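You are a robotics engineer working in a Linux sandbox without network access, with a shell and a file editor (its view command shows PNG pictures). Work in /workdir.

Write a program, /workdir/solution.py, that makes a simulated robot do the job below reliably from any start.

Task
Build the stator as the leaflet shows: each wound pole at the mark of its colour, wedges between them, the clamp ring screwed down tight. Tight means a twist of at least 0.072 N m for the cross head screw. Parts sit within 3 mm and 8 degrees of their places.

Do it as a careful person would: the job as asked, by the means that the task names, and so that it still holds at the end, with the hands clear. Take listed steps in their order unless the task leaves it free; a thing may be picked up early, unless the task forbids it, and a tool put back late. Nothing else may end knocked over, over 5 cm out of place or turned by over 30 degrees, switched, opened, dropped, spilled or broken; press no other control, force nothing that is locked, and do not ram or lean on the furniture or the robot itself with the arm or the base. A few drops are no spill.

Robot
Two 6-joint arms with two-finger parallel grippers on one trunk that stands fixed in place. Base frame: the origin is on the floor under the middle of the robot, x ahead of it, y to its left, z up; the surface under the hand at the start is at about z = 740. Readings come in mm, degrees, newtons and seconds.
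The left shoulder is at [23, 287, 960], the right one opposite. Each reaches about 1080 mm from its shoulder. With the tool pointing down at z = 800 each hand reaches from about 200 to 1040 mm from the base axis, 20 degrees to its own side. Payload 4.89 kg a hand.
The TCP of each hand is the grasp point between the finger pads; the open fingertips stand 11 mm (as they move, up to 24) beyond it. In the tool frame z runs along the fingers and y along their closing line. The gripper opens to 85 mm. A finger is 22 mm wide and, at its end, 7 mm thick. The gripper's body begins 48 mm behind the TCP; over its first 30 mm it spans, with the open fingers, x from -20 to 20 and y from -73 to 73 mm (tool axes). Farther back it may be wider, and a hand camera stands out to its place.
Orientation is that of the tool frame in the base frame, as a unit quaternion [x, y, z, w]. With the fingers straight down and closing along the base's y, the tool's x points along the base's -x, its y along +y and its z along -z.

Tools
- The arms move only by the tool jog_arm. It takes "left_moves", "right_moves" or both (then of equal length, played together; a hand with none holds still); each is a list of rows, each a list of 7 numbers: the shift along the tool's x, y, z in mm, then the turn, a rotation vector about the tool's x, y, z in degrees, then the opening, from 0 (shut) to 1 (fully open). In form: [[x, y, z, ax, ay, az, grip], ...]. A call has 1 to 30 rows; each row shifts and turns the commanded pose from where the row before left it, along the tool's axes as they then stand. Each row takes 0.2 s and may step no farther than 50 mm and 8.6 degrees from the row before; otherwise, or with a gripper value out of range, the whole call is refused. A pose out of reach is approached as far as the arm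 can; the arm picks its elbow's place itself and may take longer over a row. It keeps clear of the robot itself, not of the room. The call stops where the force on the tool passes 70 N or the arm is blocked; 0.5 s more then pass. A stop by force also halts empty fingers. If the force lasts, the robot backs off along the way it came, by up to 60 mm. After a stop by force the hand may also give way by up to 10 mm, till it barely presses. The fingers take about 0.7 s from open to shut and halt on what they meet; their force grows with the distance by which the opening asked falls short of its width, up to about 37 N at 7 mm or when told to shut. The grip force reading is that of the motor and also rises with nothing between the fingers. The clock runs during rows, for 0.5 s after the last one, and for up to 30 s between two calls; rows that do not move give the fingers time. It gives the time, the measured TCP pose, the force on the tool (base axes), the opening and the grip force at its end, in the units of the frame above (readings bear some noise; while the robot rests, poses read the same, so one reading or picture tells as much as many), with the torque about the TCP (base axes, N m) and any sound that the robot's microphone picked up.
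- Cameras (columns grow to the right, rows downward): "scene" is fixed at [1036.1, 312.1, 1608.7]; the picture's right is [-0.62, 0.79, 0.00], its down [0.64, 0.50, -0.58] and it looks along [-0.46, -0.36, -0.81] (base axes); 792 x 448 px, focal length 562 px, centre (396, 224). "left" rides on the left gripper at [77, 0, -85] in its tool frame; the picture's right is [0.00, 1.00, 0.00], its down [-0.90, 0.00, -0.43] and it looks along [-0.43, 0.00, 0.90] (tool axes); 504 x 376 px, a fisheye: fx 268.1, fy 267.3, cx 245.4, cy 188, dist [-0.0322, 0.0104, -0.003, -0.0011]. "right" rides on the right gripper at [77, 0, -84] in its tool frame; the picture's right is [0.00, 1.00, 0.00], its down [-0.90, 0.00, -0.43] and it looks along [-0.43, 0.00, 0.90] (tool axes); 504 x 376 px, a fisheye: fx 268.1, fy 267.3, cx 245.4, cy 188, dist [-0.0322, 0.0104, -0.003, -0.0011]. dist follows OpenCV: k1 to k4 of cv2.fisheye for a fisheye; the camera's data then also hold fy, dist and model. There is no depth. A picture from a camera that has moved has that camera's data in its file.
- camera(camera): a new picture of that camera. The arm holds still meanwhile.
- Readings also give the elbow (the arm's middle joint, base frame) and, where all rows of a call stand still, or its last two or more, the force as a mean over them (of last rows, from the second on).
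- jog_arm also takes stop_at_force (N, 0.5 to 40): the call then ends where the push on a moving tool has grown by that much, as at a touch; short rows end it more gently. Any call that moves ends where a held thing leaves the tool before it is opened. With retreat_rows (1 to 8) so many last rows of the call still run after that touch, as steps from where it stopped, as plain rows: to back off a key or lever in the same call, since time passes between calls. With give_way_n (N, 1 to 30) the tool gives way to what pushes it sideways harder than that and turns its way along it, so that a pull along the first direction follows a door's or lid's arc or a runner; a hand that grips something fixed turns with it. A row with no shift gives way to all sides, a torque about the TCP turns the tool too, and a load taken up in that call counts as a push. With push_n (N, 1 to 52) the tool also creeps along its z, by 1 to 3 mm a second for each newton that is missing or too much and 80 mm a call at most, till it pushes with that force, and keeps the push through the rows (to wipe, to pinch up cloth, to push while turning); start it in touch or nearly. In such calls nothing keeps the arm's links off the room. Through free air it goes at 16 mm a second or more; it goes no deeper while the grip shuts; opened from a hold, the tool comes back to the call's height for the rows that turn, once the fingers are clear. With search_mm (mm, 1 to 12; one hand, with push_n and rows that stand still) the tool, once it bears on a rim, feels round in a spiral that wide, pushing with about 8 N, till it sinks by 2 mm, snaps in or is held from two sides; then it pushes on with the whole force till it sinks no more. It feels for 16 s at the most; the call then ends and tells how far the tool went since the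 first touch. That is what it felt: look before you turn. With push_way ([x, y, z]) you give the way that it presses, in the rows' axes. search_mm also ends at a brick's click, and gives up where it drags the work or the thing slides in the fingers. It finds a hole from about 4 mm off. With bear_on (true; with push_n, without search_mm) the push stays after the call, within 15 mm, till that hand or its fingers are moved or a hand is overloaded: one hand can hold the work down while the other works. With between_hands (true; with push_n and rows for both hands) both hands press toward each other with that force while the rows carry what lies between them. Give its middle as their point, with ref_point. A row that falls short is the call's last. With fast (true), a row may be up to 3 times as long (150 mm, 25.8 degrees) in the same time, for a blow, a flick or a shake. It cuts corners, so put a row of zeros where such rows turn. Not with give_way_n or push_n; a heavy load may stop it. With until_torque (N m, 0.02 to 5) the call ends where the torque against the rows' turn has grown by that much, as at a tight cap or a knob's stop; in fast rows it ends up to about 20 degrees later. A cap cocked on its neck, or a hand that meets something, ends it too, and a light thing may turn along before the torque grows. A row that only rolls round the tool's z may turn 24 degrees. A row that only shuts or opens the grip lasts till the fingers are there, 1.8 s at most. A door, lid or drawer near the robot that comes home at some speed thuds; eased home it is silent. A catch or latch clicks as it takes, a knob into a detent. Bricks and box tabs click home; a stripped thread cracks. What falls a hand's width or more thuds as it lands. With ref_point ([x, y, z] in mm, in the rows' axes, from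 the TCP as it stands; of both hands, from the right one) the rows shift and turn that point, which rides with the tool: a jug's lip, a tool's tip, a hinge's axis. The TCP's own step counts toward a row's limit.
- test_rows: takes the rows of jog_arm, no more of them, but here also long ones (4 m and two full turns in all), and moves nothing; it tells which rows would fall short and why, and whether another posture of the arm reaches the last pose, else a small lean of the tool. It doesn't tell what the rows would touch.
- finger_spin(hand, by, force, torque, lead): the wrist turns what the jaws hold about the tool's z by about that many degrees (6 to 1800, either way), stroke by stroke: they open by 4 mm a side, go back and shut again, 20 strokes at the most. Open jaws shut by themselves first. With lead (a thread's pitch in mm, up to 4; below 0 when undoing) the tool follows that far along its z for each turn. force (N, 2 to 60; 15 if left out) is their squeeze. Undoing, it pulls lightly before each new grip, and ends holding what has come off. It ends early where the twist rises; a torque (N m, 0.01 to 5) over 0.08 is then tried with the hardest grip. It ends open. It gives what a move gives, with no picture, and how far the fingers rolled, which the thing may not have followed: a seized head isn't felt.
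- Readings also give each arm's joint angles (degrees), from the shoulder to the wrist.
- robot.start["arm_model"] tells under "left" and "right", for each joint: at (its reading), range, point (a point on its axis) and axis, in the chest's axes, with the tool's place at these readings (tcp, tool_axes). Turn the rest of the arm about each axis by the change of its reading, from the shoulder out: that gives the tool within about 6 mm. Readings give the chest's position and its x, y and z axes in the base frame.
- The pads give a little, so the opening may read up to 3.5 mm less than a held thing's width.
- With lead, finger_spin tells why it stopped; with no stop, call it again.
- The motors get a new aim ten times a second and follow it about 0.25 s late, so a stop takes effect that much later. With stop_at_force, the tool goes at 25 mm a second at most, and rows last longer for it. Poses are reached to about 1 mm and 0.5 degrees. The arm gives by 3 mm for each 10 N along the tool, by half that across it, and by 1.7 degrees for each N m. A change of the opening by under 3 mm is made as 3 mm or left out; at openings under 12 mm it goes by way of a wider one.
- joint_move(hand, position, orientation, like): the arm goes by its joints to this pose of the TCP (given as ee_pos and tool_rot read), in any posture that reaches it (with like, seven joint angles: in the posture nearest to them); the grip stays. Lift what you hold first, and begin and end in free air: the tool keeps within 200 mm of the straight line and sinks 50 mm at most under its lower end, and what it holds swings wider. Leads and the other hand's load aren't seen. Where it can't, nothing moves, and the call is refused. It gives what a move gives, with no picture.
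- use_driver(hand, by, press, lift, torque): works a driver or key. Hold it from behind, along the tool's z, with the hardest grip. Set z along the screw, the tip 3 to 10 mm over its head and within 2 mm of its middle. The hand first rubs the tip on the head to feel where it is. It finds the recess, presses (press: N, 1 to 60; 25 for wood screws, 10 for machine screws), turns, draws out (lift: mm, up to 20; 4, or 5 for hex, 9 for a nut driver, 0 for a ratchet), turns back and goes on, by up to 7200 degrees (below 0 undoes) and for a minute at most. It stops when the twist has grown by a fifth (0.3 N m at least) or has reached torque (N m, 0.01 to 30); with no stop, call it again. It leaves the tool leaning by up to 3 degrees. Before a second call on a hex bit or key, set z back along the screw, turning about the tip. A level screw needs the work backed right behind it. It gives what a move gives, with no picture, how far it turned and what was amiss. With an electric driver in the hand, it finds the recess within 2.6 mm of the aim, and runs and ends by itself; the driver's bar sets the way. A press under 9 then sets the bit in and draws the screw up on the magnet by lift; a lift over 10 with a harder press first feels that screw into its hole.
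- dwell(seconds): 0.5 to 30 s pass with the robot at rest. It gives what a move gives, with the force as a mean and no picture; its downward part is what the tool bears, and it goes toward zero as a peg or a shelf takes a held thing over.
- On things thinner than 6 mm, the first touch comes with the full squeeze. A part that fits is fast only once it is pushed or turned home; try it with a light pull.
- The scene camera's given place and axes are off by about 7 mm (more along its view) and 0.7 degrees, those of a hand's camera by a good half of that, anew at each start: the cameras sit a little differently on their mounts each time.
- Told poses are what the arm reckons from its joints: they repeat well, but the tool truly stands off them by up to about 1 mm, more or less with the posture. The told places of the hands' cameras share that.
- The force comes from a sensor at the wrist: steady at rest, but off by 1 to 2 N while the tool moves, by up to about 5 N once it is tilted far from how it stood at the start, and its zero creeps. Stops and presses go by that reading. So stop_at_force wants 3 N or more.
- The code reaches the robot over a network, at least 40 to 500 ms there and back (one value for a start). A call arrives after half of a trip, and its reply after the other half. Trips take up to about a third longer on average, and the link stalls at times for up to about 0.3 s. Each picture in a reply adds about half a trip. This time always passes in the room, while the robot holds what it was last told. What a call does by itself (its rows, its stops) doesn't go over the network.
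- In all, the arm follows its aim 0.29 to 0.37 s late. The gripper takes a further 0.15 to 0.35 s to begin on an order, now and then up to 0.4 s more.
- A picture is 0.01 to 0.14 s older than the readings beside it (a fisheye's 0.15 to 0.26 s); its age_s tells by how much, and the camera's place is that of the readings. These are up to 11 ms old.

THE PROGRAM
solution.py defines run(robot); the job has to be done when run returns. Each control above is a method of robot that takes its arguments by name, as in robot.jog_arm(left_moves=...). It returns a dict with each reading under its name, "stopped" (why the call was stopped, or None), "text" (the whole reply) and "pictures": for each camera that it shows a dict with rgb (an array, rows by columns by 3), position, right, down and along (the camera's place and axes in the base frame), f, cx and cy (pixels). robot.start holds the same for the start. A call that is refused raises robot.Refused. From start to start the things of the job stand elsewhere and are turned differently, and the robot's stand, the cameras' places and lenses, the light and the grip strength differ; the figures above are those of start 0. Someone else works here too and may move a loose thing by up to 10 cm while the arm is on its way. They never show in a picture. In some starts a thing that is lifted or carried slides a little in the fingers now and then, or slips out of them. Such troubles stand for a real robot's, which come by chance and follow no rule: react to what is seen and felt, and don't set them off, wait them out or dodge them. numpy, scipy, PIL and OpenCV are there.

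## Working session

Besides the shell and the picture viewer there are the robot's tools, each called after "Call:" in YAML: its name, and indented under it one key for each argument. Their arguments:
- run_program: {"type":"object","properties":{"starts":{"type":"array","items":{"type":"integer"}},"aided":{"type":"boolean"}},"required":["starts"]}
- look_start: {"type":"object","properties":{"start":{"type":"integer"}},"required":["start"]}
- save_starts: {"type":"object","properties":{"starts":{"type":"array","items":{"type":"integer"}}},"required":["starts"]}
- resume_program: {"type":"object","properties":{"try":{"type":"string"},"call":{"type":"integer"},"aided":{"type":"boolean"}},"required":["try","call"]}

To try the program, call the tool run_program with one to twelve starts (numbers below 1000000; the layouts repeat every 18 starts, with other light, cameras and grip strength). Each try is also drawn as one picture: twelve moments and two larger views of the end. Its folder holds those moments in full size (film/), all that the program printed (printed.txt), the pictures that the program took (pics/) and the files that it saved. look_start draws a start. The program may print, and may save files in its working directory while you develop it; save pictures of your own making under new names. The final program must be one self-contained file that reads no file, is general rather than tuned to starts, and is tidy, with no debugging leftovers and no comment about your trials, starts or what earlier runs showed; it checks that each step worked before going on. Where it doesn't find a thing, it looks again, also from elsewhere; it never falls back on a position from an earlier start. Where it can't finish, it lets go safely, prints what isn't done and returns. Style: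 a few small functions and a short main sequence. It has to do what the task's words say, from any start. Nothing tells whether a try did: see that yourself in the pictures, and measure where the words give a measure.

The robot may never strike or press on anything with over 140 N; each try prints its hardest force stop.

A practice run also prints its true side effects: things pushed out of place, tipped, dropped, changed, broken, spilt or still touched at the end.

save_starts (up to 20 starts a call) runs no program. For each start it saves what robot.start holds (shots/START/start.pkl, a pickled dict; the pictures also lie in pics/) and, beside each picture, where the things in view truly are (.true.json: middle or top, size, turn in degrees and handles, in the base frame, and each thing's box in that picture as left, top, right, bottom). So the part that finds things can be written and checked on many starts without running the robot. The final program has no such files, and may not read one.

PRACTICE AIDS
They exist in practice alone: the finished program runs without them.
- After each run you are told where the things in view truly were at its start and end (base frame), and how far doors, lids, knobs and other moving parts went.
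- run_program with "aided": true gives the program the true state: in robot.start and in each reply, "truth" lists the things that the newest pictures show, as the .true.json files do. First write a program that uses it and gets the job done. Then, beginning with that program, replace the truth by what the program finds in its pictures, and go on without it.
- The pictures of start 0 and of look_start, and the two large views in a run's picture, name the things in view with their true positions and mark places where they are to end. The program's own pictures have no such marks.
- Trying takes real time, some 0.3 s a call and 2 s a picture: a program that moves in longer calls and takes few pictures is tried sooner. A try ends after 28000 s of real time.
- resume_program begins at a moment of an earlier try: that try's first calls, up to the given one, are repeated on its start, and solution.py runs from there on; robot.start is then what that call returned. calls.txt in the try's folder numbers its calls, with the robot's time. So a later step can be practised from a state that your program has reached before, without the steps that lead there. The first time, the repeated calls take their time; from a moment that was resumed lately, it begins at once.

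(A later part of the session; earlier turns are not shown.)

```bash
cd /workdir; cat dev/src/10* dev/src/20* dev/src/30*
```

```text
"""Builds the six pole stator in its jig: disc, poles, wedges, clamp ring and screws.

Things are found by fitting models of their edges and colours to the hand cameras'
pictures. Lengths are in mm and angles in degrees; a pose is a 4 x 4 matrix.
"""
from collections import namedtuple
from dataclasses import dataclass
from functools import lru_cache
from itertools import islice, product

import cv2
import numpy as np
from numpy.linalg import inv, norm
from scipy.optimize import least_squares
from scipy.spatial.transform import Rotation

TABLE = 740.0
UP = np.array([0.0, 0.0, 1.0])


class Failure(Exception):
    """A step did not work."""


# ------------------------------------------------------------------ poses

def pose(place=(0, 0, 0), yaw=0.0, pitch=0.0, roll=0.0):
    T = np.eye(4)
    T[:3, :3] = Rotation.from_euler("ZYX", [yaw, pitch, roll], degrees=True).as_matrix()
    T[:3, 3] = place
    return T


def nudges(steps):
    """Poses from rows of a shift and a rotation vector."""
    steps = np.asarray(steps, float)
    T = np.zeros(steps.shape[:-1] + (4, 4)) + np.eye(4)
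    T[..., :3, :3] = Rotation.from_rotvec(steps[..., 3:], degrees=True).as_matrix()
    T[..., :3, 3] = steps[..., :3]
    return T


def step_between(A, B):
    """The shift and rotation vector that lead from A to B, in A's axes."""
    D = inv(A) @ B
    return np.r_[D[:3, 3], Rotation.from_matrix(D[:3, :3]).as_rotvec(degrees=True)]


def moved(T, shift):
    return pose(shift) @ T


def place(T):
    return T[:3, 3]


def apply(T, points):
    return np.asarray(points, float) @ np.swapaxes(T[..., :3, :3], -1, -2) + (
        T[..., None, :3, 3] if T.ndim > 2 else T[:3, 3])


def polar(radius, angle, z=0.0):
    return np.array([radius * np.cos(np.radians(angle)), radius * np.sin(np.radians(angle)), z])


def unit(v):
    return v / (norm(v, axis=-1, keepdims=True) + 1e-9)


def gap(a, b):
    """The distance between two points as seen from above."""
    return norm(np.asarray(a)[..., :2] - np.asarray(b)[..., :2], axis=-1)


# ------------------------------------------------------------------ shapes

# hue, its spread, least and most saturation, least and most brightness against the table's
COLOURS = {"red": (2, 12, 0.48, 2, 0.15, 99), "yellow": (50, 11, 0.45, 2, 0.15, 99), "blue": (226, 22, 0.33, 2, 0.15, 99),
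           "green": (135, 30, 0.3, 2, 0.15, 99), "wood": (27, 13, 0.23, 0.72, 0.15, 99), "pine": (33, 11, 0.36, 0.8, 1.35, 99),
           "grey": (0, 999, -1, 0.23, 0.15, 99), "steel": (0, 999, -1, 0.38, 0.15, 99), "dark": (0, 999, -1, 0.42, -1, 0.75)}


def circle(radius, centre=(0, 0), sides=24):
    return np.array([polar(radius, a)[:2] + centre[:2] for a in np.arange(sides) * 360 / sides])


def rectangle(x0, x1, half):
    return np.array([(x0, -half), (x1, -half), (x1, half), (x0, half)], float)


def turned(outline, angle):
    return np.asarray(outline, float) @ pose(yaw=angle)[:2, :2].T


def along(a, b, spacing):
    n = max(1, round(norm(b - a) / spacing))
    return a + np.outer((np.arange(n) + 0.5) / n, b - a)


class Shape:
    """How a thing looks: points on its edges, coloured spots, and boxes that hide them."""

    def __init__(self, spacing):
        self.spacing = spacing
        self.edges = np.zeros((0, 13))  # point, direction, the two faces' normals, smooth
        self.spots = np.zeros((0, 7))  # point, normal, colour
        self.boxes = np.zeros((0, 2, 3))

    def edge(self, a, b, face, other, smooth=False):
        rows = [np.r_[p, unit(b - a), face, other, smooth] for p in along(a, b, self.spacing)]
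        self.edges = np.vstack([self.edges, *rows])

    def spot(self, points, normal, colour):
        if colour:
            rows = [np.r_[p, normal, list(COLOURS).index(colour)] for p in points]
            self.spots = np.vstack([self.spots, *rows])
        return self

    def paint(self, outline, z, colour=None):
        """A flat outline that runs anticlockwise round its colour."""
        corners = np.c_[outline, np.full(len(outline), z)]
        for a, b in zip(corners, np.roll(corners, -1, 0)):
            self.edge(a, b, UP, UP)
            self.spot(along(a, b, 2 * self.spacing) + 2 * np.cross(UP, unit(b - a)), UP, colour)
        return self

    def prism(self, outline, low, high, colour=None, hides=False, taper=1.0, ends=(True, True)):
        """An upright prism whose top is the outline times taper; a clockwise outline makes a hole."""
        feet = np.c_[outline, np.full(len(outline), low)]
        heads = np.c_[np.multiply(outline, taper), np.full(len(outline), high)]
        sides = unit(np.cross(np.roll(feet, -1, 0) - feet, heads - feet))
        for k, side in enumerate(sides):
            after = (k + 1) % len(sides)
            self.edge(feet[k], heads[k], side, sides[k - 1], side @ sides[k - 1] > 0.85)
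            for corners, way, sharp in zip((feet, heads), (-UP, UP), ends):
                if sharp is not None:
                    self.edge(corners[k], corners[after], side, way if sharp else side)
                if sharp:
                    self.spot(along(corners[k], corners[after], 2 * self.spacing) - 2 * side, way, colour)
            if high - low > 10:
                for foot, head in zip(*(along(c[k], c[after], 2 * self.spacing) for c in (feet, heads))):
                    self.spot(along(foot, head, 2 * self.spacing), side, colour)
        if hides:
            self.boxes = np.vstack([self.boxes, [[feet.min(0) + 0.3, heads.max(0) - 0.3]]])
        return self

    @property
    def points(self):
        return np.vstack([self.edges[:, :3], self.spots[:, :3]])

    def middle(self, T):
        """The middle of the shape's axis when its pose is T."""
        return apply(T, (0, 0, (self.edges[:, 2].min() + self.edges[:, 2].max()) / 2))

    def lying(self, roll):
        """Its pose when it lies along the x axis, rolled about its own."""
        T = pose(pitch=90) @ pose(yaw=roll)
        return moved(T, (-self.middle(T)[0], 0, -apply(T, self.points)[:, 2].min()))


POLE_ANGLES = {"red": (0, 180), "yellow": (60, 240), "blue": (120, 300)}
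LUG_ANGLES, LUG_RADIUS, RIM = (30, 150, 270), 76.0, 48.0


def jig_shape():
    shape = Shape(5).paint(circle(67.1, sides=72), RIM).paint(rectangle(-92, 92, 92), 8)
    slot = [(51, -14.5), (51, -4.5), (58.6, -7.1), (58.6, 7.1), (51, 4.5), (51, 14.5)]
    shape.paint(np.vstack([turned(slot, a) for a in range(0, 360, 60)]), RIM)
    for colour, angles in POLE_ANGLES.items():
        for a in angles:
            shape.paint(circle(3.8, polar(62.7, a), 10), RIM, colour)
            shape.paint(turned(rectangle(74, 89, 9.2), a), 8, colour)
    for a in LUG_ANGLES:
        shape.paint(circle(8.4, polar(LUG_RADIUS, a), 12), RIM)
        shape.paint(circle(2.3, polar(LUG_RADIUS, a), 8), RIM)
    shape.boxes = np.array([[(-x, -y, 9), (x, y, RIM - 1)] for x, y in ((62, 25), (47, 47), (25, 62))])
    return shape


def disc_shape():
    shape = Shape(6).prism(circle(48.5, sides=48), 0, 2, "grey").prism(circle(20.3), 2, 18, "grey")
    return shape.paint(circle(17), 18)


def pole_shape(colour):
    shape = Shape(3.5).prism(rectangle(-5.6, 5.6, 7.2), 44.5, 57, colour, True)
    shape.prism(rectangle(-9.4, -7.5, 15.6), 2, 43.2, colour).prism(rectangle(7.8, 9.5, 15.6), 2, 43.2, colour)
    for y in (-15.5, 15.5):
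        shape.edge(np.array([-7.5, y, 4.2]), np.array([7.8, y, 4.2]), unit(np.array([0, y, 0])), -UP)
    shape.boxes = np.vstack([shape.boxes, [[(-9.1, -15, 5), (9.2, 15, 42.2)]]])
    shape.prism(rectangle(-14.5, -9.4, 11.7), 8, 38, "grey", True)
    return shape.prism([(9.5, -4.4), (17.2, -6.6), (17.2, 6.6), (9.5, 4.4)], 8, 38, "grey", True)


def wedge_shape():
    return Shape(3).prism([(-6.8, 2.2), (-6.8, -2.2), (7, -10.1), (7, 10.1)], 3.5, 55, "green")


def ring_shape():
    shape = Shape(6).prism(circle(67.3, sides=60), 0, 10, "grey").prism(circle(54, sides=48)[::-1], 0, 10, "grey")
    for a in LUG_ANGLES:
        shape.paint(circle(8.5, polar(LUG_RADIUS, a), 16), 5.5, "grey")
        shape.paint(circle(3.2, polar(LUG_RADIUS, a), 10), 5.5)
    return shape


def screw_shape():
    shape = Shape(1.5).prism(circle(4.25, sides=16), 13, 17.7, hides=True)
    return shape.prism(circle(2.4, sides=16), 0.2, 13, ends=(True, None)).spot([(0, 0, 18)], UP, "steel")


def driver_shape():
    shape = Shape(4).prism(circle(2.75, sides=16), 3, 98, ends=(False, None))
    shape.prism(circle(12.2), 103, 125.7, "red", ends=(False, False))
    shape.prism(circle(12), 125.7, 150, taper=1.3, ends=(None, None))
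    shape.prism(circle(15.6), 150, 187.7, taper=1.04, ends=(None, False))
    return shape.prism(circle(16.2), 187.7, 202, "red", taper=0.9, ends=(None, True))


def driver_marks():
    """The driver's shaft and the borders of its colours, which look alike from all sides of its oval handle."""
    shape = Shape(4).prism(circle(2.75, sides=16), 4, 95, ends=(None, None))
    for radius, z, sides, below, above in ((2.75, 3.3, 48, None, "dark"), (2.75, 15.5, 16, "dark", None), (11.7, 103.2, 24, None, "red"),
                                           (11.9, 125.7, 36, "red", "dark"), (16, 187.7, 72, "dark", "red")):
        corners = np.c_[circle(radius, sides=sides), np.full(sides, z)]
        for a, b in zip(corners, np.roll(corners, -1, 0)):
            side = unit((a + b) * (1, 1, 0))
            shape.edge(a, b, side, side)
            shape.spot([a - side - 2 * UP], side, below).spot([a - side + 3 * UP], side, above)
    return shape


def leaflet_shape():
    """The leaflet's face, which leans back from its foot on the x axis."""
    shape, rise, normal = Shape(15), np.array([0, -134.0, 265]), unit(np.array([0, 265.0, 134]))
    left, right = np.array([-210.0, 0, 0]), np.array([210.0, 0, 0])
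    for a, b in ((left, right), (left, left + rise), (right, right + rise), (left + rise, right + rise)):
        shape.edge(a, b, normal, normal)
    for foot in along(left, right, 20):
        shape.spot(along(foot, foot + rise, 20), normal, "grey")
        shape.spot([foot + (0, y, 0) for y in (6, 14, 22)], UP, "wood")
    return shape


# ------------------------------------------------------------------ seeing

FULL = 255  # stands for 1 in the maps made from a picture


def finger_length(width):
    """How far the fingertips stand beyond the TCP at this opening."""
    return np.sqrt(57.5 ** 2 - (37 - (85.4 - width) / 2) ** 2) - 33


def hand_boxes(width):
    """The fingers and the gripper's body as boxes in the tool frame."""
    end, half = finger_length(width), width / 2
    finger = [[(-11, half, end - 37), (11, half + 8, end)], [(-11, half, end - 37), (11, half + 13, end - 20)],
              [(-14, half, -36), (14, half + 22, -14)], [(-18, half, -50), (18, half + 38, -26)]]
    mirrored = [[(a[0], -b[1], a[2]), (b[0], -a[1], b[2])] for a, b in finger]
    return np.array(finger + mirrored + [[(-20, -73, -100), (20, 73, -44)]])


def hidden(points, eye, boxes):
    """Whether a box lies between each point and the eye."""
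    ends = (boxes[:, :, None] - points) / (eye - points + 1e-9)
    enter, leave = ends.min(1).max(-1), ends.max(1).min(-1)
    return ((enter < leave) & (leave > 0) & (enter < 1)).any(0)


def edge_field(rgb):
    """Edge directions as doubled angles, their strength scaled by the contrast around."""
    image = cv2.resize(rgb, None, fx=2, fy=2, interpolation=cv2.INTER_CUBIC).astype(np.float32)
    image = cv2.GaussianBlur(image * (100 / np.median(image[:400])), (0, 0), 1.0)
    gx, gy = cv2.Sobel(image, -1, 1, 0), cv2.Sobel(image, -1, 0, 1)
    xx, xy, yy = (gx * gx).sum(2), (gx * gy).sum(2), (gy * gy).sum(2)
    strength = np.sqrt(xx + yy) + 1e-3
    scale = strength * (1.5 * cv2.GaussianBlur(strength, (0, 0), 3) + 30)
    return np.round(np.dstack([(yy - xx) / scale, -2 * xy / scale]) * FULL).astype(np.int16)


def colour_maps(rgb):
    image = cv2.GaussianBlur(rgb.astype(np.float32), (0, 0), 0.6)
    hue, saturation, value = cv2.split(cv2.cvtColor(image + 1, cv2.COLOR_RGB2HSV))
    brown = (abs(hue - 25) < 12) & (saturation > 0.25) & (value > 20)
    brightness = value / (np.median(value[brown]) if brown.sum() > 500 else 80)
    margins = (np.min([(spread - abs((hue - middle + 180) % 360 - 180)) / 6, (saturation - least) / 0.1,
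                       (most - saturation) / 0.1, (brightness - darkest) / 0.2, (brightest - brightness) / 0.5], 0)
               for middle, spread, least, most, darkest, brightest in COLOURS.values())
    return [(np.clip(0.5 + margin, 0, 1) * FULL).astype(np.uint8) for margin in margins]


def sample(image, pixels):
    return cv2.remap(image, pixels.astype(np.float32), None, cv2.INTER_LINEAR) / np.float32(FULL)


class View:
    """A picture from a hand's camera."""

    def __init__(self, picture, arm):
        self.arm, self.tool, self.boxes = arm, arm.pose, hand_boxes(arm.width)
        self.told = pose(picture["position"])
        axes = np.array([picture["right"], picture["down"], picture["along"]]).T
        self.told[:3, :3] = Rotation.from_matrix(axes).as_matrix()
        self.focal = np.array([picture["f"], picture["fy"]], np.float32)
        self.centre = np.array([picture["cx"], picture["cy"]], np.float32)
        self.bend = np.array([*picture["dist"][::-1], 1], np.float32)
        self.size = np.array(picture["rgb"].shape[1::-1])
        self.field, self.colours = edge_field(picture["rgb"]), colour_maps(picture["rgb"])

    @property
    def camera(self):
        return self.told @ self.arm.mount

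    def pixels(self, points, T=np.eye(4)):
        q = apply(inv(self.camera) @ T, points).astype(np.float32 if T.ndim > 2 else float)
        off = np.hypot(q[..., 0], q[..., 1]) + 1e-6
        angle = np.arctan2(off, q[..., 2])
        return q[..., :2] * (angle * np.polyval(self.bend, angle ** 2) / off)[..., None] * self.focal + self.centre

    def shows(self, points):
        """Whether the points lie in the picture and clear of the fingers."""
        pixels, to_tool = self.pixels(points), inv(self.tool)
        inside = ((pixels > 3) & (pixels < self.size - 4)).all(-1) & (norm(pixels - self.centre, axis=-1) < 255)
        return inside & ~hidden(apply(to_tool, points), apply(to_tool, place(self.camera)), self.boxes)

    def scorer(self, shape, T):
        """A function that rates poses near T by the edges and the colours that show here."""
        eye, edges, spots = apply(inv(T), place(self.camera)), shape.edges, shape.spots
        front = [((eye - edges[:, :3]) * edges[:, k:k + 3]).sum(1) > 0 for k in (6, 9)]
        edges = edges[np.where(edges[:, 12], front[0] ^ front[1], front[0] | front[1])]
        spots = spots[(unit(eye - spots[:, :3]) * spots[:, 3:6]).sum(1) > 0.2]
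        edges, spots = (rows[~hidden(rows[:, :3], eye, shape.boxes) & self.shows(apply(T, rows[:, :3]))]
                        for rows in (edges, spots))
        run = (self.pixels(edges[:, :3] + edges[:, 3:6], T) - self.pixels(edges[:, :3], T)) @ [1, 1j]
        weight = run ** 2 / (abs(run) + 1e-6)

        def rate(poses):
            sums = np.zeros((len(poses), 4)) + [0, abs(run).sum(), 0, len(spots)]
            if len(edges):
                field = sample(self.field, 2 * self.pixels(edges[:, :3], poses) + 0.5)
                sums[:, 0] = field[..., 0] @ weight.real + field[..., 1] @ weight.imag
            for colour in set(spots[:, 6]):
                pixels = self.pixels(spots[spots[:, 6] == colour, :3], poses)
                sums[:, 2] += sample(self.colours[int(colour)], pixels).sum(1)
            return sums
        return rate


def rating(scorers, poses):
    edge, length, colour, count = sum(rate(poses) for rate in scorers).T
    return 0.7 * edge / (length + 20) + 0.3 * colour / (count + 1)


def nudged(T, steps, pivot=None):
    """T shifted along and turned about a pivot's axes; by default the base's axes at T's place."""
    pivot = pose(place(T)) if pivot is None else pivot
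    return pivot @ nudges(steps) @ inv(pivot) @ T


def fit(shape, T, views, spans, pivot=None, grain=1.0):
    """The pose within spans (shifts and turns) of T that suits the views best, and its rating."""
    pivot = pose(shape.middle(T)) if pivot is None else pivot
    points = apply(inv(pivot) @ T, shape.edges[:, :3])
    pixel = grain * min(norm(place(view.camera) - apply(pivot, points.mean(0))) / view.focal[0] for view in views)
    levers = np.radians([np.percentile(norm(np.delete(points, k, 1), axis=1), 80) for k in range(3)])
    step = np.r_[[2 * pixel] * 3, np.minimum(3 * pixel / levers, 15)] * (np.array(spans) > 0)
    grids = [np.arange(-(span // size), span // size + 1) * size if span else [0] for span, size in zip(spans, step)]
    shifts = np.array(list(product(*grids[:3], [0], [0], [0])))
    starts = []
    for turn in product([0], [0], [0], *grids[3:]):
        scores = rating([view.scorer(shape, nudged(T, turn, pivot)) for view in views], nudged(T, shifts + turn, pivot))
        starts.append((scores.max(), shifts[scores.argmax()] + turn))
    around = np.array(list(product(*[(0, -size, size) if size else [0] for size in step])))
    results = []
    for _, best in sorted(starts, key=lambda start: -start[0])[:4]:
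        scorers = [view.scorer(shape, nudged(T, best, pivot)) for view in views]
        for scale in (0.5, 0.5, 0.25, 0.25, 0.12, 0.12, 0.06):
            scores = rating(scorers, nudged(T, best + around * scale, pivot))
            best = best + around[scores.argmax()] * scale
        results.append((nudged(T, best, pivot), scores.max()))
    return max(results, key=lambda result: result[1])


class Chart:
    """The colours that views show over the table, layer by layer, as seen from above."""
    CELL = 4.0

    def __init__(self, views):
        self.views, self.layers = views, {}
        self.grid = np.dstack(np.meshgrid(np.arange(250, 1150, self.CELL), np.arange(-600, 600, self.CELL)))

    def layer(self, height):
        if height not in self.layers:
            points = np.dstack([self.grid, np.full(self.grid.shape[:2], TABLE + height)])
            total, weights = 0, 1e-3
            for view in self.views:
                weight = view.shows(points.reshape(-1, 3)).reshape(points.shape[:2])
                weight = weight * (400 / norm(points - place(view.camera), axis=-1)) ** 2
                pixels = view.pixels(points)
                total += np.array([sample(colour, pixels) for colour in view.colours]) * weight
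                weights += weight
            self.layers[height] = dict(zip(COLOURS, np.float32(total / weights)))
        return self.layers[height]

    def share(self, colour, height, inner, outer):
        """The share of a colour in a ring round each cell; for "no" and a colour, what is left."""
        span = np.arange(-(outer // self.CELL), outer // self.CELL + 1) * self.CELL
        radius = np.hypot(*np.meshgrid(span, span))
        ring = ((radius >= inner) & (radius <= outer)).astype(float)
        share = cv2.filter2D(self.layer(height)[colour.split()[-1]], -1, ring / ring.sum())
        return np.clip(1 - 3 * share if colour.startswith("no ") else share, 0, 1)

    def is_bare(self, spot, radius):
        """Whether only the table's top shows round a spot."""
        near = gap(self.grid, spot) < radius
        return near.any() and (self.layer(0)["wood"] - self.layer(0)["pine"])[near].mean() > 0.9

    def peaks(self, signs, count, apart, centre=None):
        """The places where all the signs of a thing come together most strongly."""
        votes, found = np.prod([self.share(*sign) for sign in signs], 0), []
        if centre is not None:
            votes[gap(self.grid, centre) > 460] = 0
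        floor = 0.08 * votes.max()
        while len(found) < count and votes.max() > floor:
            found.append(np.r_[self.grid.reshape(-1, 2)[votes.argmax()], TABLE])
            votes[gap(self.grid, found[-1]) < apart] = 0
        return found
```

```bash
cd /workdir; cat dev/src/40* dev/src/50*
```

```text
# ------------------------------------------------------------------ arms

def pointing(yaw, tilt=0.0):
    """The tool at the origin, pointing down but for a tilt about its closing line."""
    return pose(yaw=yaw, pitch=180 - tilt)


def backed(T, distance):
    return T @ pose((0, 0, -distance))


def box_points(boxes, spacing):
    grids = [[np.linspace(a, b, int(np.ceil((b - a) / spacing)) + 1) for a, b in zip(*box)] for box in boxes]
    return np.array([point for grid in grids for point in product(*grid)])


BODY = box_points([[(-20, -73, -100), (20, 73, -48)], [(68, -14, -112), (96, 14, -84)],
                   [(-57, -20, -120), (-28, 20, -82)], [(-38, -38, -190), (38, 38, -98)]], 20)
BALL = np.array([polar(np.cos(dip), a, -np.sin(dip)) for dip in (0, 0.5, 1.0, 1.5) for a in range(0, 360, 30)])


@lru_cache(None)
def hand_points(width):
    return np.vstack([box_points(hand_boxes(width)[:-1], 9), BODY])


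class Relief:
    """How high things stand over the table, each grown by its margin."""
    CELL = 2.0

    def __init__(self, things):
        self.heights = np.full((700, 800), TABLE, np.float32)
        for margin in {thing.kind.margin for thing in things}:
            points = np.vstack([apply(t.pose, t.kind.shape.points) for t in things if t.kind.margin == margin])
            layer, size = np.zeros_like(self.heights), int(2 * margin / self.CELL) + 1
            np.maximum.at(layer, self.cells(points), points[:, 2])
            layer = cv2.dilate(layer, cv2.getStructuringElement(cv2.MORPH_ELLIPSE, (size, size)))
            self.heights = np.maximum(self.heights, layer + max(0, margin - 4))

    def cells(self, points):
        cells = np.round((points[:, :2] + (0, 800)) / self.CELL).astype(int)
        return tuple(np.clip(cells, 0, np.subtract(self.heights.shape, 1)).T)

    def clearance(self, points):
        return (points[:, 2] - self.heights[self.cells(points)]).min()


class Arm:
    """One arm. Its posture is: swing, radius, TCP height, and the wrist's pitch, side tilt and roll."""

    def __init__(self, robot, name):
        self.robot, self.name, self.reading = robot, name, robot.start
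        self.side = 1 if name == "right" else -1
        self.base = np.array([60, -420.0 * self.side, 960])
        self.mount = np.eye(4)  # where the camera truly sits, from where it is told to
        self.opening = 85.0
        self.thing, self.held = None, None  # what it holds, and that thing's pose in the tool frame

    def read(self, name):
        return np.array(self.reading[f"{self.name}_{name}"], float)

    @property
    def pose(self):
        T = pose(self.read("ee_pos"))
        T[:3, :3] = Rotation.from_quat(self.read("tool_rot")).as_matrix()
        return T

    @property
    def width(self):
        return float(self.read("gripper_width"))

    def posture(self, T):
        """The postures for tool poses, and how far each stretches the arm."""
        wrist = T[..., :3, 3] - 242 * T[..., :3, 2] - self.base
        out = np.maximum(norm(wrist[..., :2], axis=-1), 134)
        swing = np.arctan2(wrist[..., 1], wrist[..., 0]) - np.arcsin(self.side * 133.5 / out)
        ahead, left = ((np.cos(a)[..., None] * T[..., 0, :3] + np.sin(a)[..., None] * T[..., 1, :3])
                       for a in (swing, swing + np.pi / 2))
        pitch = np.arctan2(-ahead[..., 2], -T[..., 2, 2])
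        radius = np.sqrt(out ** 2 - 133.5 ** 2) - 100 * np.cos(pitch)
        angles = np.degrees([swing, pitch, np.arcsin(left[..., 2]), np.arctan2(-left[..., 0], left[..., 1])])
        posture = np.stack([angles[0], radius, T[..., 2, 3], *angles[1:]], -1)
        return posture, np.hypot(radius, wrist[..., 2] + 100 * np.sin(pitch))

    def tool_at(self, posture):
        swing, radius, height, pitch, tilt, roll = posture
        T = pose(yaw=swing) @ pose((radius + 100 * np.cos(np.radians(pitch)), self.side * 133.5, 0), 0, pitch, tilt)
        T = moved(T @ pose(yaw=roll) @ pointing(0) @ pose((0, 0, 242)), self.base)
        T[2, 3] = height
        return T

    def reaches(self, T, spare=0):
        posture, stretch = self.posture(T)
        return (stretch < 808 - spare) & (posture[..., 1] > 130) & (abs(posture[..., 5]) < 171 - spare) & (
            T[..., 2, 2] < -0.55)

    def points(self, T, width):
        """Points on the hand, the wrist and the forearm."""
        (swing, radius, _, pitch, _, _), stretch = self.posture(T)
        wrist = place(backed(T, 242))
        knuckle = wrist - 100 * pose(yaw=swing, pitch=pitch)[:3, 0]
        forearm = self.base + polar(radius, swing, knuckle[2] - self.base[2])
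        rise = np.arccos(min(1, (stretch ** 2 - 26800) / (784 * stretch))) - np.arctan2(knuckle[2] - self.base[2], radius)
        to_elbow = polar(-np.cos(rise), swing, np.sin(rise))
        balls = [wrist, knuckle, (knuckle + forearm) / 2, forearm, forearm + 70 * to_elbow, forearm + 140 * to_elbow]
        return np.vstack([apply(T, hand_points(round(width)))] + [centre + 48 * BALL for centre in balls])

    def clearance(self, T, relief, width):
        return relief.clearance(self.points(T, width))

    def sweep(self, a, b):
        """Tool poses from posture a to posture b, each within a row's step of the one before."""
        count = 1
        while norm(b - a) > 0.01:
            poses = [self.tool_at(a + (b - a) * k / count) for k in range(count + 1)]
            steps = np.array([step_between(A, B) for A, B in zip(poses, poses[1:])])
            excess = max(norm(steps[:, :3], axis=1).max() / 42, norm(steps[:, 3:], axis=1).max() / 8)
            if excess <= 1:
                return poses[1:]
            count = int(count * excess) + 1
        return []

    def route(self, goal, relief):
        """Legs that lead up, over and down to the goal, clear of all things."""
        def clearance(T):
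            return relief.clearance(np.vstack([self.points(T, self.width), apply(T, load)]))

        load = apply(self.held, self.thing.kind.shape.points) if self.thing else np.zeros((0, 3))
        start, end = (self.posture(T)[0] for T in (self.pose, goal))
        needs = [min(clearance(self.pose), 8) - 1, 8, min(clearance(goal), 8) - 1]
        low, high = sorted((start[2], end[2]))
        for rise, pull in sorted(product((0, 25, 60, 110, 170, 230, 290), (0, 40, 100, 180, 260)), key=sum):
            height, radius = max(low + rise, min(high, 930)), max(start[1], end[1]) - pull
            stops = [start, *(np.r_[p[0], min(p[1], radius), max(p[2], height), p[3:]] for p in (start, end)), end]
            legs = [self.sweep(a, b) for a, b in zip(stops, stops[1:])]
            if all(self.reaches(T, -4) and clearance(T) >= need for leg, need in zip(legs, needs) for T in leg):
                return legs
        raise Failure(f"the {self.name} arm has no clear way")

    def jog(self, rows, **options):
        try:
            self.reading = self.robot.jog_arm(**{f"{self.name}_moves": rows}, **options)
        except self.robot.Refused as refusal:
            raise Failure(f"a move was refused: {refusal}") from refusal
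        if self.thing and (self.width < 3 or "left the tool" in (self.reading["stopped"] or "")):
            thing, self.thing = self.thing, None
            raise Failure(f"the {thing.kind.name} slipped out of the fingers")
        return bool(self.reading["stopped"])

    def play(self, poses, step=45.0, **options):
        """Takes the tool straight from pose to pose; tells whether something stopped it."""
        rows = []
        for A, B in zip([self.pose, *poses], poses):
            way = step_between(A, B)
            count = int(max(norm(way[:3]) / step, norm(way[3:]) / 8.4)) + 1
            stops = nudges(np.outer(np.linspace(0, 1, count + 1), way))
            rows += [[*step_between(a, b).tolist(), self.opening / 85] for a, b in zip(stops, stops[1:])]
        for first in range(0, len(rows), 30):
            if self.jog(rows[first:first + 30], **options):
                return True
        return False

    def line(self, goal, step=25.0, **options):
        return self.play([goal], step, **options)

    def settle(self, goal):
        """Goes straight to a near pose, and again while the reading is off."""
        for _ in range(3):
            miss = step_between(self.pose, goal)
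            if gap(place(self.pose), place(goal)) > 0.6 or norm(miss[:3]) > 1.2 or norm(miss[3:]) > 0.6:
                self.line(goal)

    def travel(self, goal, relief):
        for leg in self.route(goal, relief):
            if self.play(leg):
                raise Failure(f"the {self.name} arm was stopped on its way")

    def lower(self, depth, step=2.0, force=4):
        """Goes down by depth at most; tells whether it touched something."""
        return self.line(moved(self.pose, -depth * UP), step, stop_at_force=force)

    def fingers(self, opening):
        if opening:
            self.thing = None
        if opening != self.opening:
            self.opening = float(opening)
            self.play([self.pose])

    def look(self):
        return View(self.robot.camera(camera=self.name)["pictures"][self.name], self)


# ------------------------------------------------------------------ the parts

# the tool's pose on a part before the fingers shut and after, when they have turned it square
Grasp = namedtuple("Grasp", "before after width cost")


def pinches(spots, lowest, width, half_length, cost=0.0, tilts=(0, 15, 30, 45)):
    """Grasps at (point, yaw) spots, with the pads' lowest corner at a height in the part's frame.

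    A tilt that puts the camera over a narrow part hides its sides, and so costs more.
    """
    grasps = []
    for (point, yaw), tilt, sign in product(spots, tilts, (1, -1)):
        if tilt or sign > 0:
            lead = sign * min(11, half_length + 1) * (1 - tilt / 60) if tilt else 11
            T = moved(pointing(yaw, sign * tilt), np.r_[point[:2], lowest] - polar(lead, yaw))
            T = T @ pose((-11 * sign, 0, -finger_length(width)))
            grasps.append(Grasp(T, T, width, cost + tilt + (40 if sign < 0 and half_length < 10 else 0)))
    return grasps


def pinches_lying(shape, rest):
    """Grasps from above on a part that lies: across it, and end to end."""
    points = apply(rest, shape.points)
    middle, (length, width, _) = (points.min(0) + points.max(0)) / 2, np.ptp(points, axis=0)
    grasps = pinches([(middle - (6, 0, 0), yaw) for yaw in (0, 180)], 4, width, 20, 60)
    grasps += pinches([(middle, yaw) for yaw in (90, 270)], 4, length, 10, 75)
    return [grasp._replace(before=inv(rest) @ grasp.before, after=inv(rest) @ grasp.after) for grasp in grasps]


def round_about(step, radius=0.0, first=0):
    return [(polar(radius, a), a + quarter) for a in range(first, first + 360, step) for quarter in (90, 270)[:1 + (radius > 0)]]


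@dataclass(frozen=True)
class Descent:
    """Heights over a thing's place as it is put there."""
    entry: float  # where the hand stops to look
    bite: float  # where the thing may first meet something
    caught: float  # below which it is guided, and falls home if let go
    drop: float = 0.0  # where it is let go


@dataclass(eq=False)
class Kind:
    """A kind of thing: how it is found, held and put in."""
    name: str
    shape: Shape
    signs: list = ()  # colour, height, inner and outer radius of what marks it from above
    count: int = 1
    faint: float = 0.0  # the least rating of a sighting from afar
    sure: float = 0.0  # the least rating of a sighting from close by
    turn: float = 0.0  # how far its yaw must be searched
    stands: float = 0.0  # its height over the table where it waits
    margin: float = 4.0  # how wide a berth the hand gives it
    grasps: list = ()
    play: float = 16.0  # how much wider than it the fingers open to take it
    slack: float = 8.0  # and to let it go
    descent: Descent = None  # into its seat
    tops: list = ()  # points on its top, to press it home by
    rests: list = ()  # how it may lie once it has fallen over
    slides: tuple = ((0, 0, 7, 0, 5, 0), (4, 0, 7, 0, 5, 0))  # how it may slide and turn between the pads


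def pole_kind(colour):
    shape, tilts = pole_shape(colour), (0, 15, 30, 45, 55)
    square = pinches(round_about(180), 46, 12, 8, 0, tilts) + pinches(round_about(180, first=90), 46, 15, 6, 12, tilts)
    askew = [grasp._replace(before=pose(yaw=angle) @ grasp.after, cost=grasp.cost + 40 + abs(angle))
             for grasp in square if grasp.cost >= 30 for angle in (10, -10, 20, -20, 30, -30)]
    rests = [shape.lying(roll) for roll in (0, 40, -40, 90, -90, 127, -127, 180)]
    grasps = square + askew + [grasp for rest in rests for grasp in pinches_lying(shape, rest)]
    signs = [(colour, 50, 0, 10), (colour, 25, 0, 16), ("no " + colour, 40, 34, 44), ("wood", 10, 34, 44)]
    return Kind(colour + " pole", shape, signs, count=2, faint=0.2, sure=0.36, turn=180, grasps=grasps,
                descent=Descent(70, 40, 18), tops=[(0, 0, 57)], rests=rests)


JIG = Kind("jig", jig_shape(), [("grey", RIM, 52, 66)] + [(colour, 8, 72, 92) for colour in POLE_ANGLES], sure=0.45)
LEAFLET = Kind("leaflet", leaflet_shape(), margin=16)
POLES = {colour: pole_kind(colour) for colour in POLE_ANGLES}
DISC = Kind("disc", disc_shape(), [("grey", 2, 24, 44), ("grey", 2, 44, 48), ("wood", 2, 54, 64)], faint=0.52, sure=0.5,
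            grasps=pinches(round_about(30), 5, 40.6, 10, tilts=(0, 10, 20, 30)), slack=9, descent=Descent(58, 46, 10),
            tops=[polar(18.6, a, 18) for a in range(0, 360, 30)])
WEDGE = Kind("wedge", wedge_shape(), [("green", 55, 0, 6), ("green", 35, 0, 6)], count=6, faint=0.33, sure=0.42, turn=180,
             stands=4, grasps=pinches(round_about(180), 43, 14, 8), play=12, slack=5, descent=Descent(70, 52, 26, 17),
             tops=[(2, 0, 55)])
RING = Kind("clamp ring", ring_shape(), [("grey", 10, 55, 65), ("wood", 5, 0, 44), ("wood", 5, 72, 82)], faint=0.5, sure=0.5,
            turn=60, grasps=pinches(round_about(120, 59.5, 90), 3, 13.5, 10, tilts=(0, 10, 20)),
            descent=Descent(40, 24, 17.5, 15), tops=[polar(65, a, 10) for a in (90, 210, 330)])
SCREW = Kind("screw", screw_shape(), [("steel", 18, 0, 4), ("pine", 9, 8, 12), ("pine", 9, 20, 30)], count=3, faint=0.2,
             sure=0.25, stands=4, grasps=pinches(round_about(30), 13.7, 8.5, 4, tilts=(0, 15, 23, 30)), play=12, slack=6,
             descent=Descent(34, 14, 4), tops=[(0, 0, 18)], slides=())
DRIVER = Kind("driver", driver_shape(), [("red", 200, 0, 12), ("pine", 55, 8, 16), ("red", 105, 0, 8)], faint=0.25, sure=0.3,
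              stands=6, margin=14, play=28, slack=28, descent=Descent(85, 55, 12), slides=[(6, 0, 12, 1, 10, 0)],
              grasps=[Grasp(T, T, 32, 0) for T in (backed(moved(pointing(yaw, 43), 170 * UP), 12) for yaw in range(0, 360, 10))])
DRIVER_MARKS = driver_marks()
PARTS = (DISC, *POLES.values(), WEDGE, RING, SCREW)
SET_DOWN = Descent(30, 16, 4)  # onto the table or into a holder


@dataclass(eq=False)
class Thing:
    kind: Kind
    pose: np.ndarray


def steps():
    """The leaflet's steps: each a kind of part and its seats in the jig, with a seat's like poses."""
    def seat(radius, angle, height, turn=360):
        return [pose(polar(radius, angle, height), angle + yaw) for yaw in range(0, 360, turn)]

    yield DISC, [seat(0, 0, 8, 30)]
    for colour, angles in POLE_ANGLES.items():
        yield POLES[colour], [seat(41.1, a, 10) for a in angles]
    yield WEDGE, [seat(44, a, 10) for a in range(30, 360, 60)]
    yield RING, [seat(0, 0, RIM, 120)]
    yield SCREW, [seat(LUG_RADIUS, a, 45, 30) for a in LUG_ANGLES]
```

```bash
cd /workdir; cat dev/src/60* dev/src/70*
```

```text
# ------------------------------------------------------------------ the bench

def best_views(shape, T, views, count=2):
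    """The nearest views that show most of a thing."""
    points = apply(T, shape.edges[::4, :3])
    shown = [(view.shows(points).mean(), view) for view in views]
    most = max(share for share, _ in shown)
    views = [view for share, view in shown if share >= 0.75 * most]
    return sorted(views, key=lambda view: norm(place(view.camera) - place(T)))[:count]


def locate(kind, guess, views, span):
    """The pose and rating of a thing near a guess; where it does not plainly stand, it may have fallen over."""
    spot = np.r_[kind.shape.middle(guess)[:2], TABLE]
    upright = guess if guess[2, 2] > 0.9 else pose(spot + kind.stands * UP)
    fits = [fit(kind.shape, upright, views, (span, span, 0, 0, 0, kind.turn))]
    for rest in kind.rests if fits[0][1] < 0.42 else ():
        T, score = fit(kind.shape, moved(rest, spot), views, (20, 20, 0, 0, 0, 180))
        fits.append((T, score - 0.08))
    return max(fits, key=lambda result: result[1])


class Bench:
    """The arms, and what is known of the things before them."""

    def __init__(self, robot):
        self.arms = [Arm(robot, "left"), Arm(robot, "right")]
        self.jig, self.driver, self.chart = None, None, None
        self.fixed, self.loose = [], []
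        self.blanks = []  # places where a close look found nothing
        self.surveys, self.setbacks = 0, 0

    def relief(self, but=None):
        return Relief([thing for thing in self.fixed + self.loose if thing is not but])

    def park(self, arm):
        goal = moved(pointing(0), (350, -400 * arm.side, 1150))
        if norm(place(arm.pose) - place(goal)) > 20:
            arm.travel(goal, self.relief())

    def call(self, arm):
        """Gets the other arm out of this one's way."""
        for other in self.arms:
            if other is not arm and gap(place(other.pose), other.base) > 320:
                self.park(other)

    def survey(self):
        """Pictures of the whole table from above, each time from somewhat other places."""
        views, (dx, dy) = [], ((0, 0), (-50, 70), (20, -70))[self.surveys % 3]
        self.surveys += 1
        for arm in self.arms:
            if self.jig is not None:
                self.call(arm)
            arm.fingers(0)
            for x, tilt in ((850, 15), (700, 0), (480, 0)):
                goal = moved(pointing(0, tilt), (x + dx, -(170 + dy) * arm.side, 1080))
                if arm.reaches(goal):
                    arm.travel(goal, self.relief())
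                    views.append(arm.look())
            self.park(arm)
        return views

    def sightings(self, kind, chart):
        """The things of a kind that a chart shows round the jig, the likeliest first."""
        found = []
        for point in chart.peaks(kind.signs, kind.count + 3, 16 if kind is SCREW else 26, place(self.jig)):
            guess = pose(point + kind.stands * UP)
            if abs(apply(inv(self.jig), point)[:2]).max() > 92:
                T, score = locate(kind, guess, best_views(kind.shape, guess, chart.views), 10)
                spot = kind.shape.middle(T)
                if score > kind.faint and all(gap(spot, other) > 15 for _, other, _ in found):
                    doubt = gap(spot, place(self.jig)) / 4000 + sum(0.1 for blank in self.blanks if gap(spot, blank) < 15)
                    found.append((doubt - score, spot, Thing(kind, T)))
        return [thing for _, _, thing in sorted(found, key=lambda entry: entry[0])]

    def take_stock(self, views):
        self.chart, self.loose = Chart(views), []
        for kind in PARTS:
            missing = kind.count - sum(thing.kind is kind for thing in self.fixed)
            self.loose += self.sightings(kind, self.chart)[:missing] if missing else []
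        for driver in self.sightings(DRIVER, self.chart)[:1]:
            self.driver.pose = driver.pose

    def find_fixtures(self, views):
        """Finds the jig, the driver and the leaflet, which stands behind the jig; tells whether it did."""
        chart = Chart(views)
        fits = [fit(JIG.shape, pose(point), best_views(JIG.shape, pose(point), views, 1), (20, 20, 0, 0, 0, 180))
                for point in chart.peaks(JIG.signs, 2, 80)]
        jig, score = max(fits, key=lambda result: result[1], default=(None, 0))
        if score < JIG.sure:
            return False
        self.jig = calibrate(views, jig)
        drivers = self.sightings(DRIVER, chart)
        if not drivers:
            return False
        leaflet = self.jig @ pose((0, -220, 0))
        near = best_views(LEAFLET.shape, leaflet, views, 3)
        for spans, grain in (((150, 150, 0, 0, 0, 20), 5), ((20, 20, 0, 0, 0, 4), 1)):
            leaflet = fit(LEAFLET.shape, leaflet, near, spans, grain=grain)[0]
        self.driver = drivers[0]
        self.fixed = [Thing(JIG, self.jig), Thing(LEAFLET, leaflet), self.driver]
        return True

    def views_of_jig(self, arm):
        """Pictures of the jig with the hand turned three ways."""
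        relief, centre = self.relief(), apply(self.jig, RIM * UP)
        outward = np.degrees(np.arctan2(*(centre - arm.base)[1::-1]))
        views = []
        for roll in (-110, 0, 110):
            goals = [pose(centre, outward, -tilt) @ pointing(roll + more) @ pose((-35, 0, -120))
                     for tilt in (0, 10, 20, 30) for more in (0, 25, -25)]
            goals = [T for T in goals if arm.reaches(T, 5) and arm.clearance(T, relief, 0) > 30]
            if goals:
                arm.travel(goals[0], relief)
                views.append(arm.look())
        return views

    def explore(self):
        views = self.survey()
        while not self.find_fixtures(views):
            if self.surveys == 3:
                raise Failure("the jig or the driver was not found")
            views = self.survey()
        for arm in self.arms:
            self.call(arm)
            views += self.views_of_jig(arm)
        self.jig = self.fixed[0].pose = calibrate(views, self.jig)
        self.take_stock(views)


def calibrate(views, jig):
    """Works out how the cameras sit on the hands from their views of the jig; gives the jig's pose."""
    arms = sorted({view.arm for view in views}, key=lambda arm: arm.name)
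    marks = JIG.shape.edges[::6, :3]
    for spans in ((12, 12, 12, 0, 0, 0), (3, 3, 3, 0, 0, 2)):
        sights = []
        for view in views:
            shown = view.shows(apply(jig, marks))
            T, score = fit(JIG.shape, jig, [view], spans) if shown.mean() > 0.7 else (None, 0)
            if score > JIG.sure:
                sights.append((view, marks[shown], view.pixels(marks[shown], T)))

        def errors(x):
            for arm, mount in zip(arms, x[3:].reshape(-1, 6)):
                arm.mount = nudges(mount)
            T = nudged(jig, (x[0], x[1], 0, 0, 0, x[2]))
            misses = [(view.pixels(points, T) - pixels).ravel() / 3 for view, points, pixels in sights]
            return np.concatenate(misses + [x[3:] / np.tile([4, 4, 6, 0.4, 0.4, 0.4], len(arms))])

        x = least_squares(errors, np.zeros(3 + 6 * len(arms)), loss="soft_l1").x
        errors(x)
        jig = nudged(jig, (x[0], x[1], 0, 0, 0, x[2]))
    return jig


Plan = namedtuple("Plan", "arm grasp goal")


def plans(bench, thing, goals, descent, relief):
    """The ways to take a thing to one of the goals with one grasp, the best first."""
    kind, options = thing.kind, []
    takes = thing.pose @ [grasp.before for grasp in kind.grasps]
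    puts = np.array(goals)[None] @ np.array([grasp.after for grasp in kind.grasps])[:, None]
    for arm in bench.arms:
        fits = arm.reaches(takes, 3) & arm.reaches(moved(takes, 25 * UP), 3)
        fits = fits[:, None] & arm.reaches(puts, 3) & arm.reaches(moved(puts, descent.entry * UP), 3)
        now, take, put = (arm.posture(T)[0] for T in (arm.pose, takes, puts))
        turning = abs(take[:, 5] - now[5])[:, None] + abs(put[..., 5] - take[:, None, 5])
        costs = np.array([grasp.cost for grasp in kind.grasps])[:, None] + turning / 40 + (
            put[..., 1] + take[:, None, 1]) / 100 + 3 * (now[2] > 1100)
        options += [(costs[g, s], Plan(arm, kind.grasps[g], goals[s])) for g, s in zip(*np.nonzero(fits))]
    blocked = set()
    for _, plan in sorted(options, key=lambda option: option[0]):
        put, key = moved(plan.goal @ plan.grasp.after, descent.drop * UP), (plan.arm, id(plan.grasp))
        if key in blocked or not can_take(plan, thing, relief):
            blocked.add(key)
        elif plan.arm.clearance(put, relief, plan.grasp.width + kind.slack) > -0.5:
            yield plan


def can_take(plan, thing, relief):
    take, opening = thing.pose @ plan.grasp.before, plan.grasp.width + thing.kind.play
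    return plan.arm.reaches(take) and all(
        plan.arm.clearance(backed(take, distance), relief, opening) > 0.5 for distance in (0, 25, 50))


def free_spots(bench, thing):
    """Bare places on the table between the jig and the things round it, the nearest to the robot first."""
    others = np.vstack([apply(t.pose, t.kind.shape.points) for t in bench.fixed + bench.loose if t is not thing])
    room = norm(thing.kind.shape.points[:, :2], axis=1).max() + 35
    spots = [apply(bench.jig, polar(radius, a)) for radius in range(140, 300, 30) for a in range(0, 360, 15)]
    spots = [spot for spot in spots if gap(others, spot).min() > room and bench.chart.is_bare(spot, room - 10)]
    return sorted(spots, key=lambda spot: min(gap(spot, arm.base) for arm in bench.arms))


def turns(spot, rest=np.eye(4)):
    return [pose(np.r_[spot[:2], TABLE], yaw) @ rest for yaw in range(0, 360, 30)]


def detour(bench, thing, relief, suits, rest=np.eye(4)):
    """A plan that sets the thing down on the table, in a pose that suits what is to follow."""
    for spot in free_spots(bench, thing)[:12]:
        stops = [T for T in turns(spot, rest) if suits(Thing(thing.kind, T))]
        for plan in plans(bench, thing, stops, SET_DOWN, relief) if stops else ():
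            return plan
    return None


def choose_plan(bench, thing, seats):
    """A plan that takes the thing to a seat, or else stands it or turns it on the table so that one will."""
    relief = bench.relief(but=thing)

    def to_seat(thing, most):
        plan = next(plans(bench, thing, seats, thing.kind.descent, relief), None)
        return plan if plan and plan.grasp.cost <= most else None

    def to_stand(thing):
        return next(plans(bench, thing, turns(place(thing.pose)), SET_DOWN, relief), None)

    plan = to_seat(thing, 32) or detour(bench, thing, relief, lambda stop: to_seat(stop, 20)) or to_seat(thing, np.inf)
    if plan is None and thing.pose[2, 2] < 0.9:
        rest = moved(thing.pose, -np.r_[thing.kind.shape.middle(thing.pose)[:2], TABLE])
        return detour(bench, thing, relief, to_stand, rest)
    return plan


def next_move(bench, kind, seats):
    """A part of this kind that a hand can take, or else a neighbour in its way, and how to plan for it."""
    wanted = [thing for thing in bench.loose if thing.kind is kind]
    if not wanted:
        raise Failure(f"a {kind.name} was not found")
    for thing in wanted:
        if choose_plan(bench, thing, seats):
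            return thing, lambda: choose_plan(bench, thing, seats)
    spot = kind.shape.middle(wanted[0].pose)
    for thing in sorted(bench.loose, key=lambda other: gap(place(other.pose), spot)):
        def aside():
            return detour(bench, thing, bench.relief(but=thing), lambda stop: gap(place(stop.pose), spot) > 130)

        if thing.kind not in (kind, WEDGE, SCREW) and gap(place(thing.pose), spot) < 120 and aside():
            return thing, aside
    raise Failure(f"no hand can take the {kind.name} where it is needed")


# ------------------------------------------------------------------ putting parts in

def approach(bench, thing, choose):
    """Brings a hand before the thing and finds its exact pose; gives the plan chosen from there."""
    kind, viewer = thing.kind, None
    for _ in range(4):
        plan = choose()
        if plan is None:
            raise Failure(f"no hand can take the {kind.name} where it is needed")
        arm, before = plan.arm, backed(thing.pose @ plan.grasp.before, 50)
        way = step_between(arm.pose, before)
        if arm is viewer and norm(way[:3]) < 20 and norm(way[3:]) < 20:
            return plan
        bench.call(arm)
        arm.fingers(plan.grasp.width + kind.play)
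        arm.travel(before, bench.relief())
        viewer = arm
        T, score = locate(kind, thing.pose, [arm.look()], 15)
        if score < kind.sure:
            bench.blanks.append(kind.shape.middle(thing.pose))
            raise Failure(f"the {kind.name} is not where it was")
        thing.pose = T
    return plan


def take(thing, plan):
    """Grips the thing and lifts it clear of where it stood."""
    arm, grasp, goal = plan.arm, plan.grasp, thing.pose @ plan.grasp.before
    arm.fingers(grasp.width + thing.kind.play)
    arm.line(backed(goal, 25))
    if not arm.line(goal, 3, stop_at_force=5):
        arm.settle(goal)
        arm.fingers(0)
        if -5 < arm.width - grasp.width < 3:
            arm.thing, arm.held = thing, nudges(step_between(arm.pose, goal) * (1, 0, 1, 0, 1, 0)) @ inv(grasp.after)
            thing.pose = goal @ inv(grasp.after)
            arm.line(moved(arm.pose, (80 if thing.kind is DRIVER else 25) * UP), 10)
            return
    arm.fingers(grasp.width + thing.kind.play)
    arm.line(backed(goal, 50))
    raise Failure(f"the fingers did not get round the {thing.kind.name}")


def see_held(arm):
    """Looks how the thing sits in the fingers; gives the view."""
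    view, expected, kind = arm.look(), arm.pose @ arm.held, arm.thing.kind
    closing = np.degrees(np.arctan2(-arm.pose[0, 1], arm.pose[1, 1]))
    pads = pose(apply(arm.pose, (0, 0, finger_length(arm.width) - 6)), closing)
    if kind is DRIVER:
        shape, near, lead = DRIVER_MARKS, (1, 0.5, 1, 0.7, 1, 0), 0.005
    else:
        shape, near, lead = kind.shape, (1.5, 1.5, 0, 0, 0, 0), 0.04
    T, best = fit(shape, expected, [view], near, pads)
    centred = nudged(expected, step_between(pads, T @ inv(expected) @ pads) * (0, 1, 0, 1, 0, 0), pads)
    for spans in kind.slides:
        slid, score = fit(shape, centred, [view], spans, pads)
        if score > best + lead:
            T, best = slid, score
    arm.held = inv(arm.pose) @ T
    return view


def seeming_shift(bench, view):
    """How far off the jig stands by this hand's reckoning; the ring, once it is on, stands for it."""
    mark = next((thing for thing in bench.fixed if thing.kind is RING), bench.fixed[0])
    T, score = fit(mark.kind.shape, mark.pose, [view], (2.5, 2.5, 0, 0, 0, 0))
    shift = place(T) - place(mark.pose)
    return shift if score > 0.42 and norm(shift) < 3.5 else np.zeros(3)


def set_in(bench, arm, goal, descent):
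    """Lowers the held thing into its place, trying round about where it catches, and lets go."""
    kind = arm.thing.kind
    arm.travel(moved(goal, descent.entry * UP) @ inv(arm.held), bench.relief(but=arm.thing))
    for offset in [0 * UP] * 2 + [polar(radius, a) for radius in (1.5, 3) for a in (0, 180, 120, 300, 240, 60)]:
        view = see_held(arm)
        shift = seeming_shift(bench, view) if gap(place(goal), place(bench.jig)) < 90 else 0
        put = moved(goal, offset + shift) @ inv(arm.held)
        arm.line(moved(put, (descent.bite + 4) * UP))
        arm.settle(moved(put, (descent.bite + 4) * UP))
        arm.lower(descent.bite + 4 - (descent.drop or -3))
        if arm.pose[2, 3] - put[2, 3] < descent.caught:
            arm.thing.pose = goal
            return release(arm)
        arm.line(moved(arm.pose, (put[2, 3] + descent.entry - arm.pose[2, 3]) * UP), 10)
    raise Failure(f"the {kind.name} does not go in")


def release(arm):
    arm.fingers(arm.width + arm.thing.kind.slack)
    arm.line(moved(arm.pose, 25 * UP))
    arm.line(backed(arm.pose, 25))


def put_back(bench, arm):
    set_in(bench, arm, arm.thing.pose, DRIVER.descent if arm.thing.kind is DRIVER else SET_DOWN)


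def press_home(arm, thing):
    """Feels for the thing's top with the shut fingers, and presses it down if it stands too high."""
    arm.fingers(0)
    hand = apply(arm.pose, hand_points(0))
    tip = hand[hand[:, 2] < hand[:, 2].min() + 1].mean(0)
    on_top = moved(arm.pose, min(apply(thing.pose, thing.kind.tops) - tip, key=norm))
    arm.line(moved(on_top, 22 * UP))
    for force in (4, 12, 25):
        arm.lower(arm.pose[2, 3] - on_top[2, 3] + 6, force=force)
        height = arm.pose[2, 3] - on_top[2, 3]
        if height < 2.5:
            break
    arm.line(moved(on_top, 30 * UP))
    if abs(height) > 3:
        raise Failure(f"the {thing.kind.name} does not sit in its place")


def bring(bench, seats, kind):
    """Takes a part to one of the seats, which is then struck off, or to a better place on the table."""
    thing, choose = next_move(bench, kind, sum(seats, []))
    plan = approach(bench, thing, choose)
    others = [seat for seat in seats if all(T is not plan.goal for T in seat)]
    take(thing, plan)
    if len(others) == len(seats):
        return set_in(bench, plan.arm, plan.goal, SET_DOWN)
    set_in(bench, plan.arm, plan.goal, kind.descent)
    press_home(plan.arm, thing)
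    seats[:] = others
    bench.loose.remove(thing)
    bench.fixed.append(thing)


def persist(bench, step, pending, *details):
    """Repeats a step till nothing is pending; after a failure it frees the hands and looks over the table anew."""
    for _ in range(4 * len(pending) + 8):
        try:
            step(bench, pending, *details)
        except Failure as failure:
            print(f"Looking again: {failure}.")
            for arm in bench.arms:
                if arm.thing:
                    put_back(bench, arm)
            bench.take_stock(bench.survey())
        if not pending:
            return
    raise Failure("too many tries failed")


def install(bench, kind, seats):
    """Fills all the seats with parts of a kind; each seat is a list of like poses in the jig."""
    persist(bench, bring, [[bench.jig @ T for T in seat] for seat in seats], kind)
```

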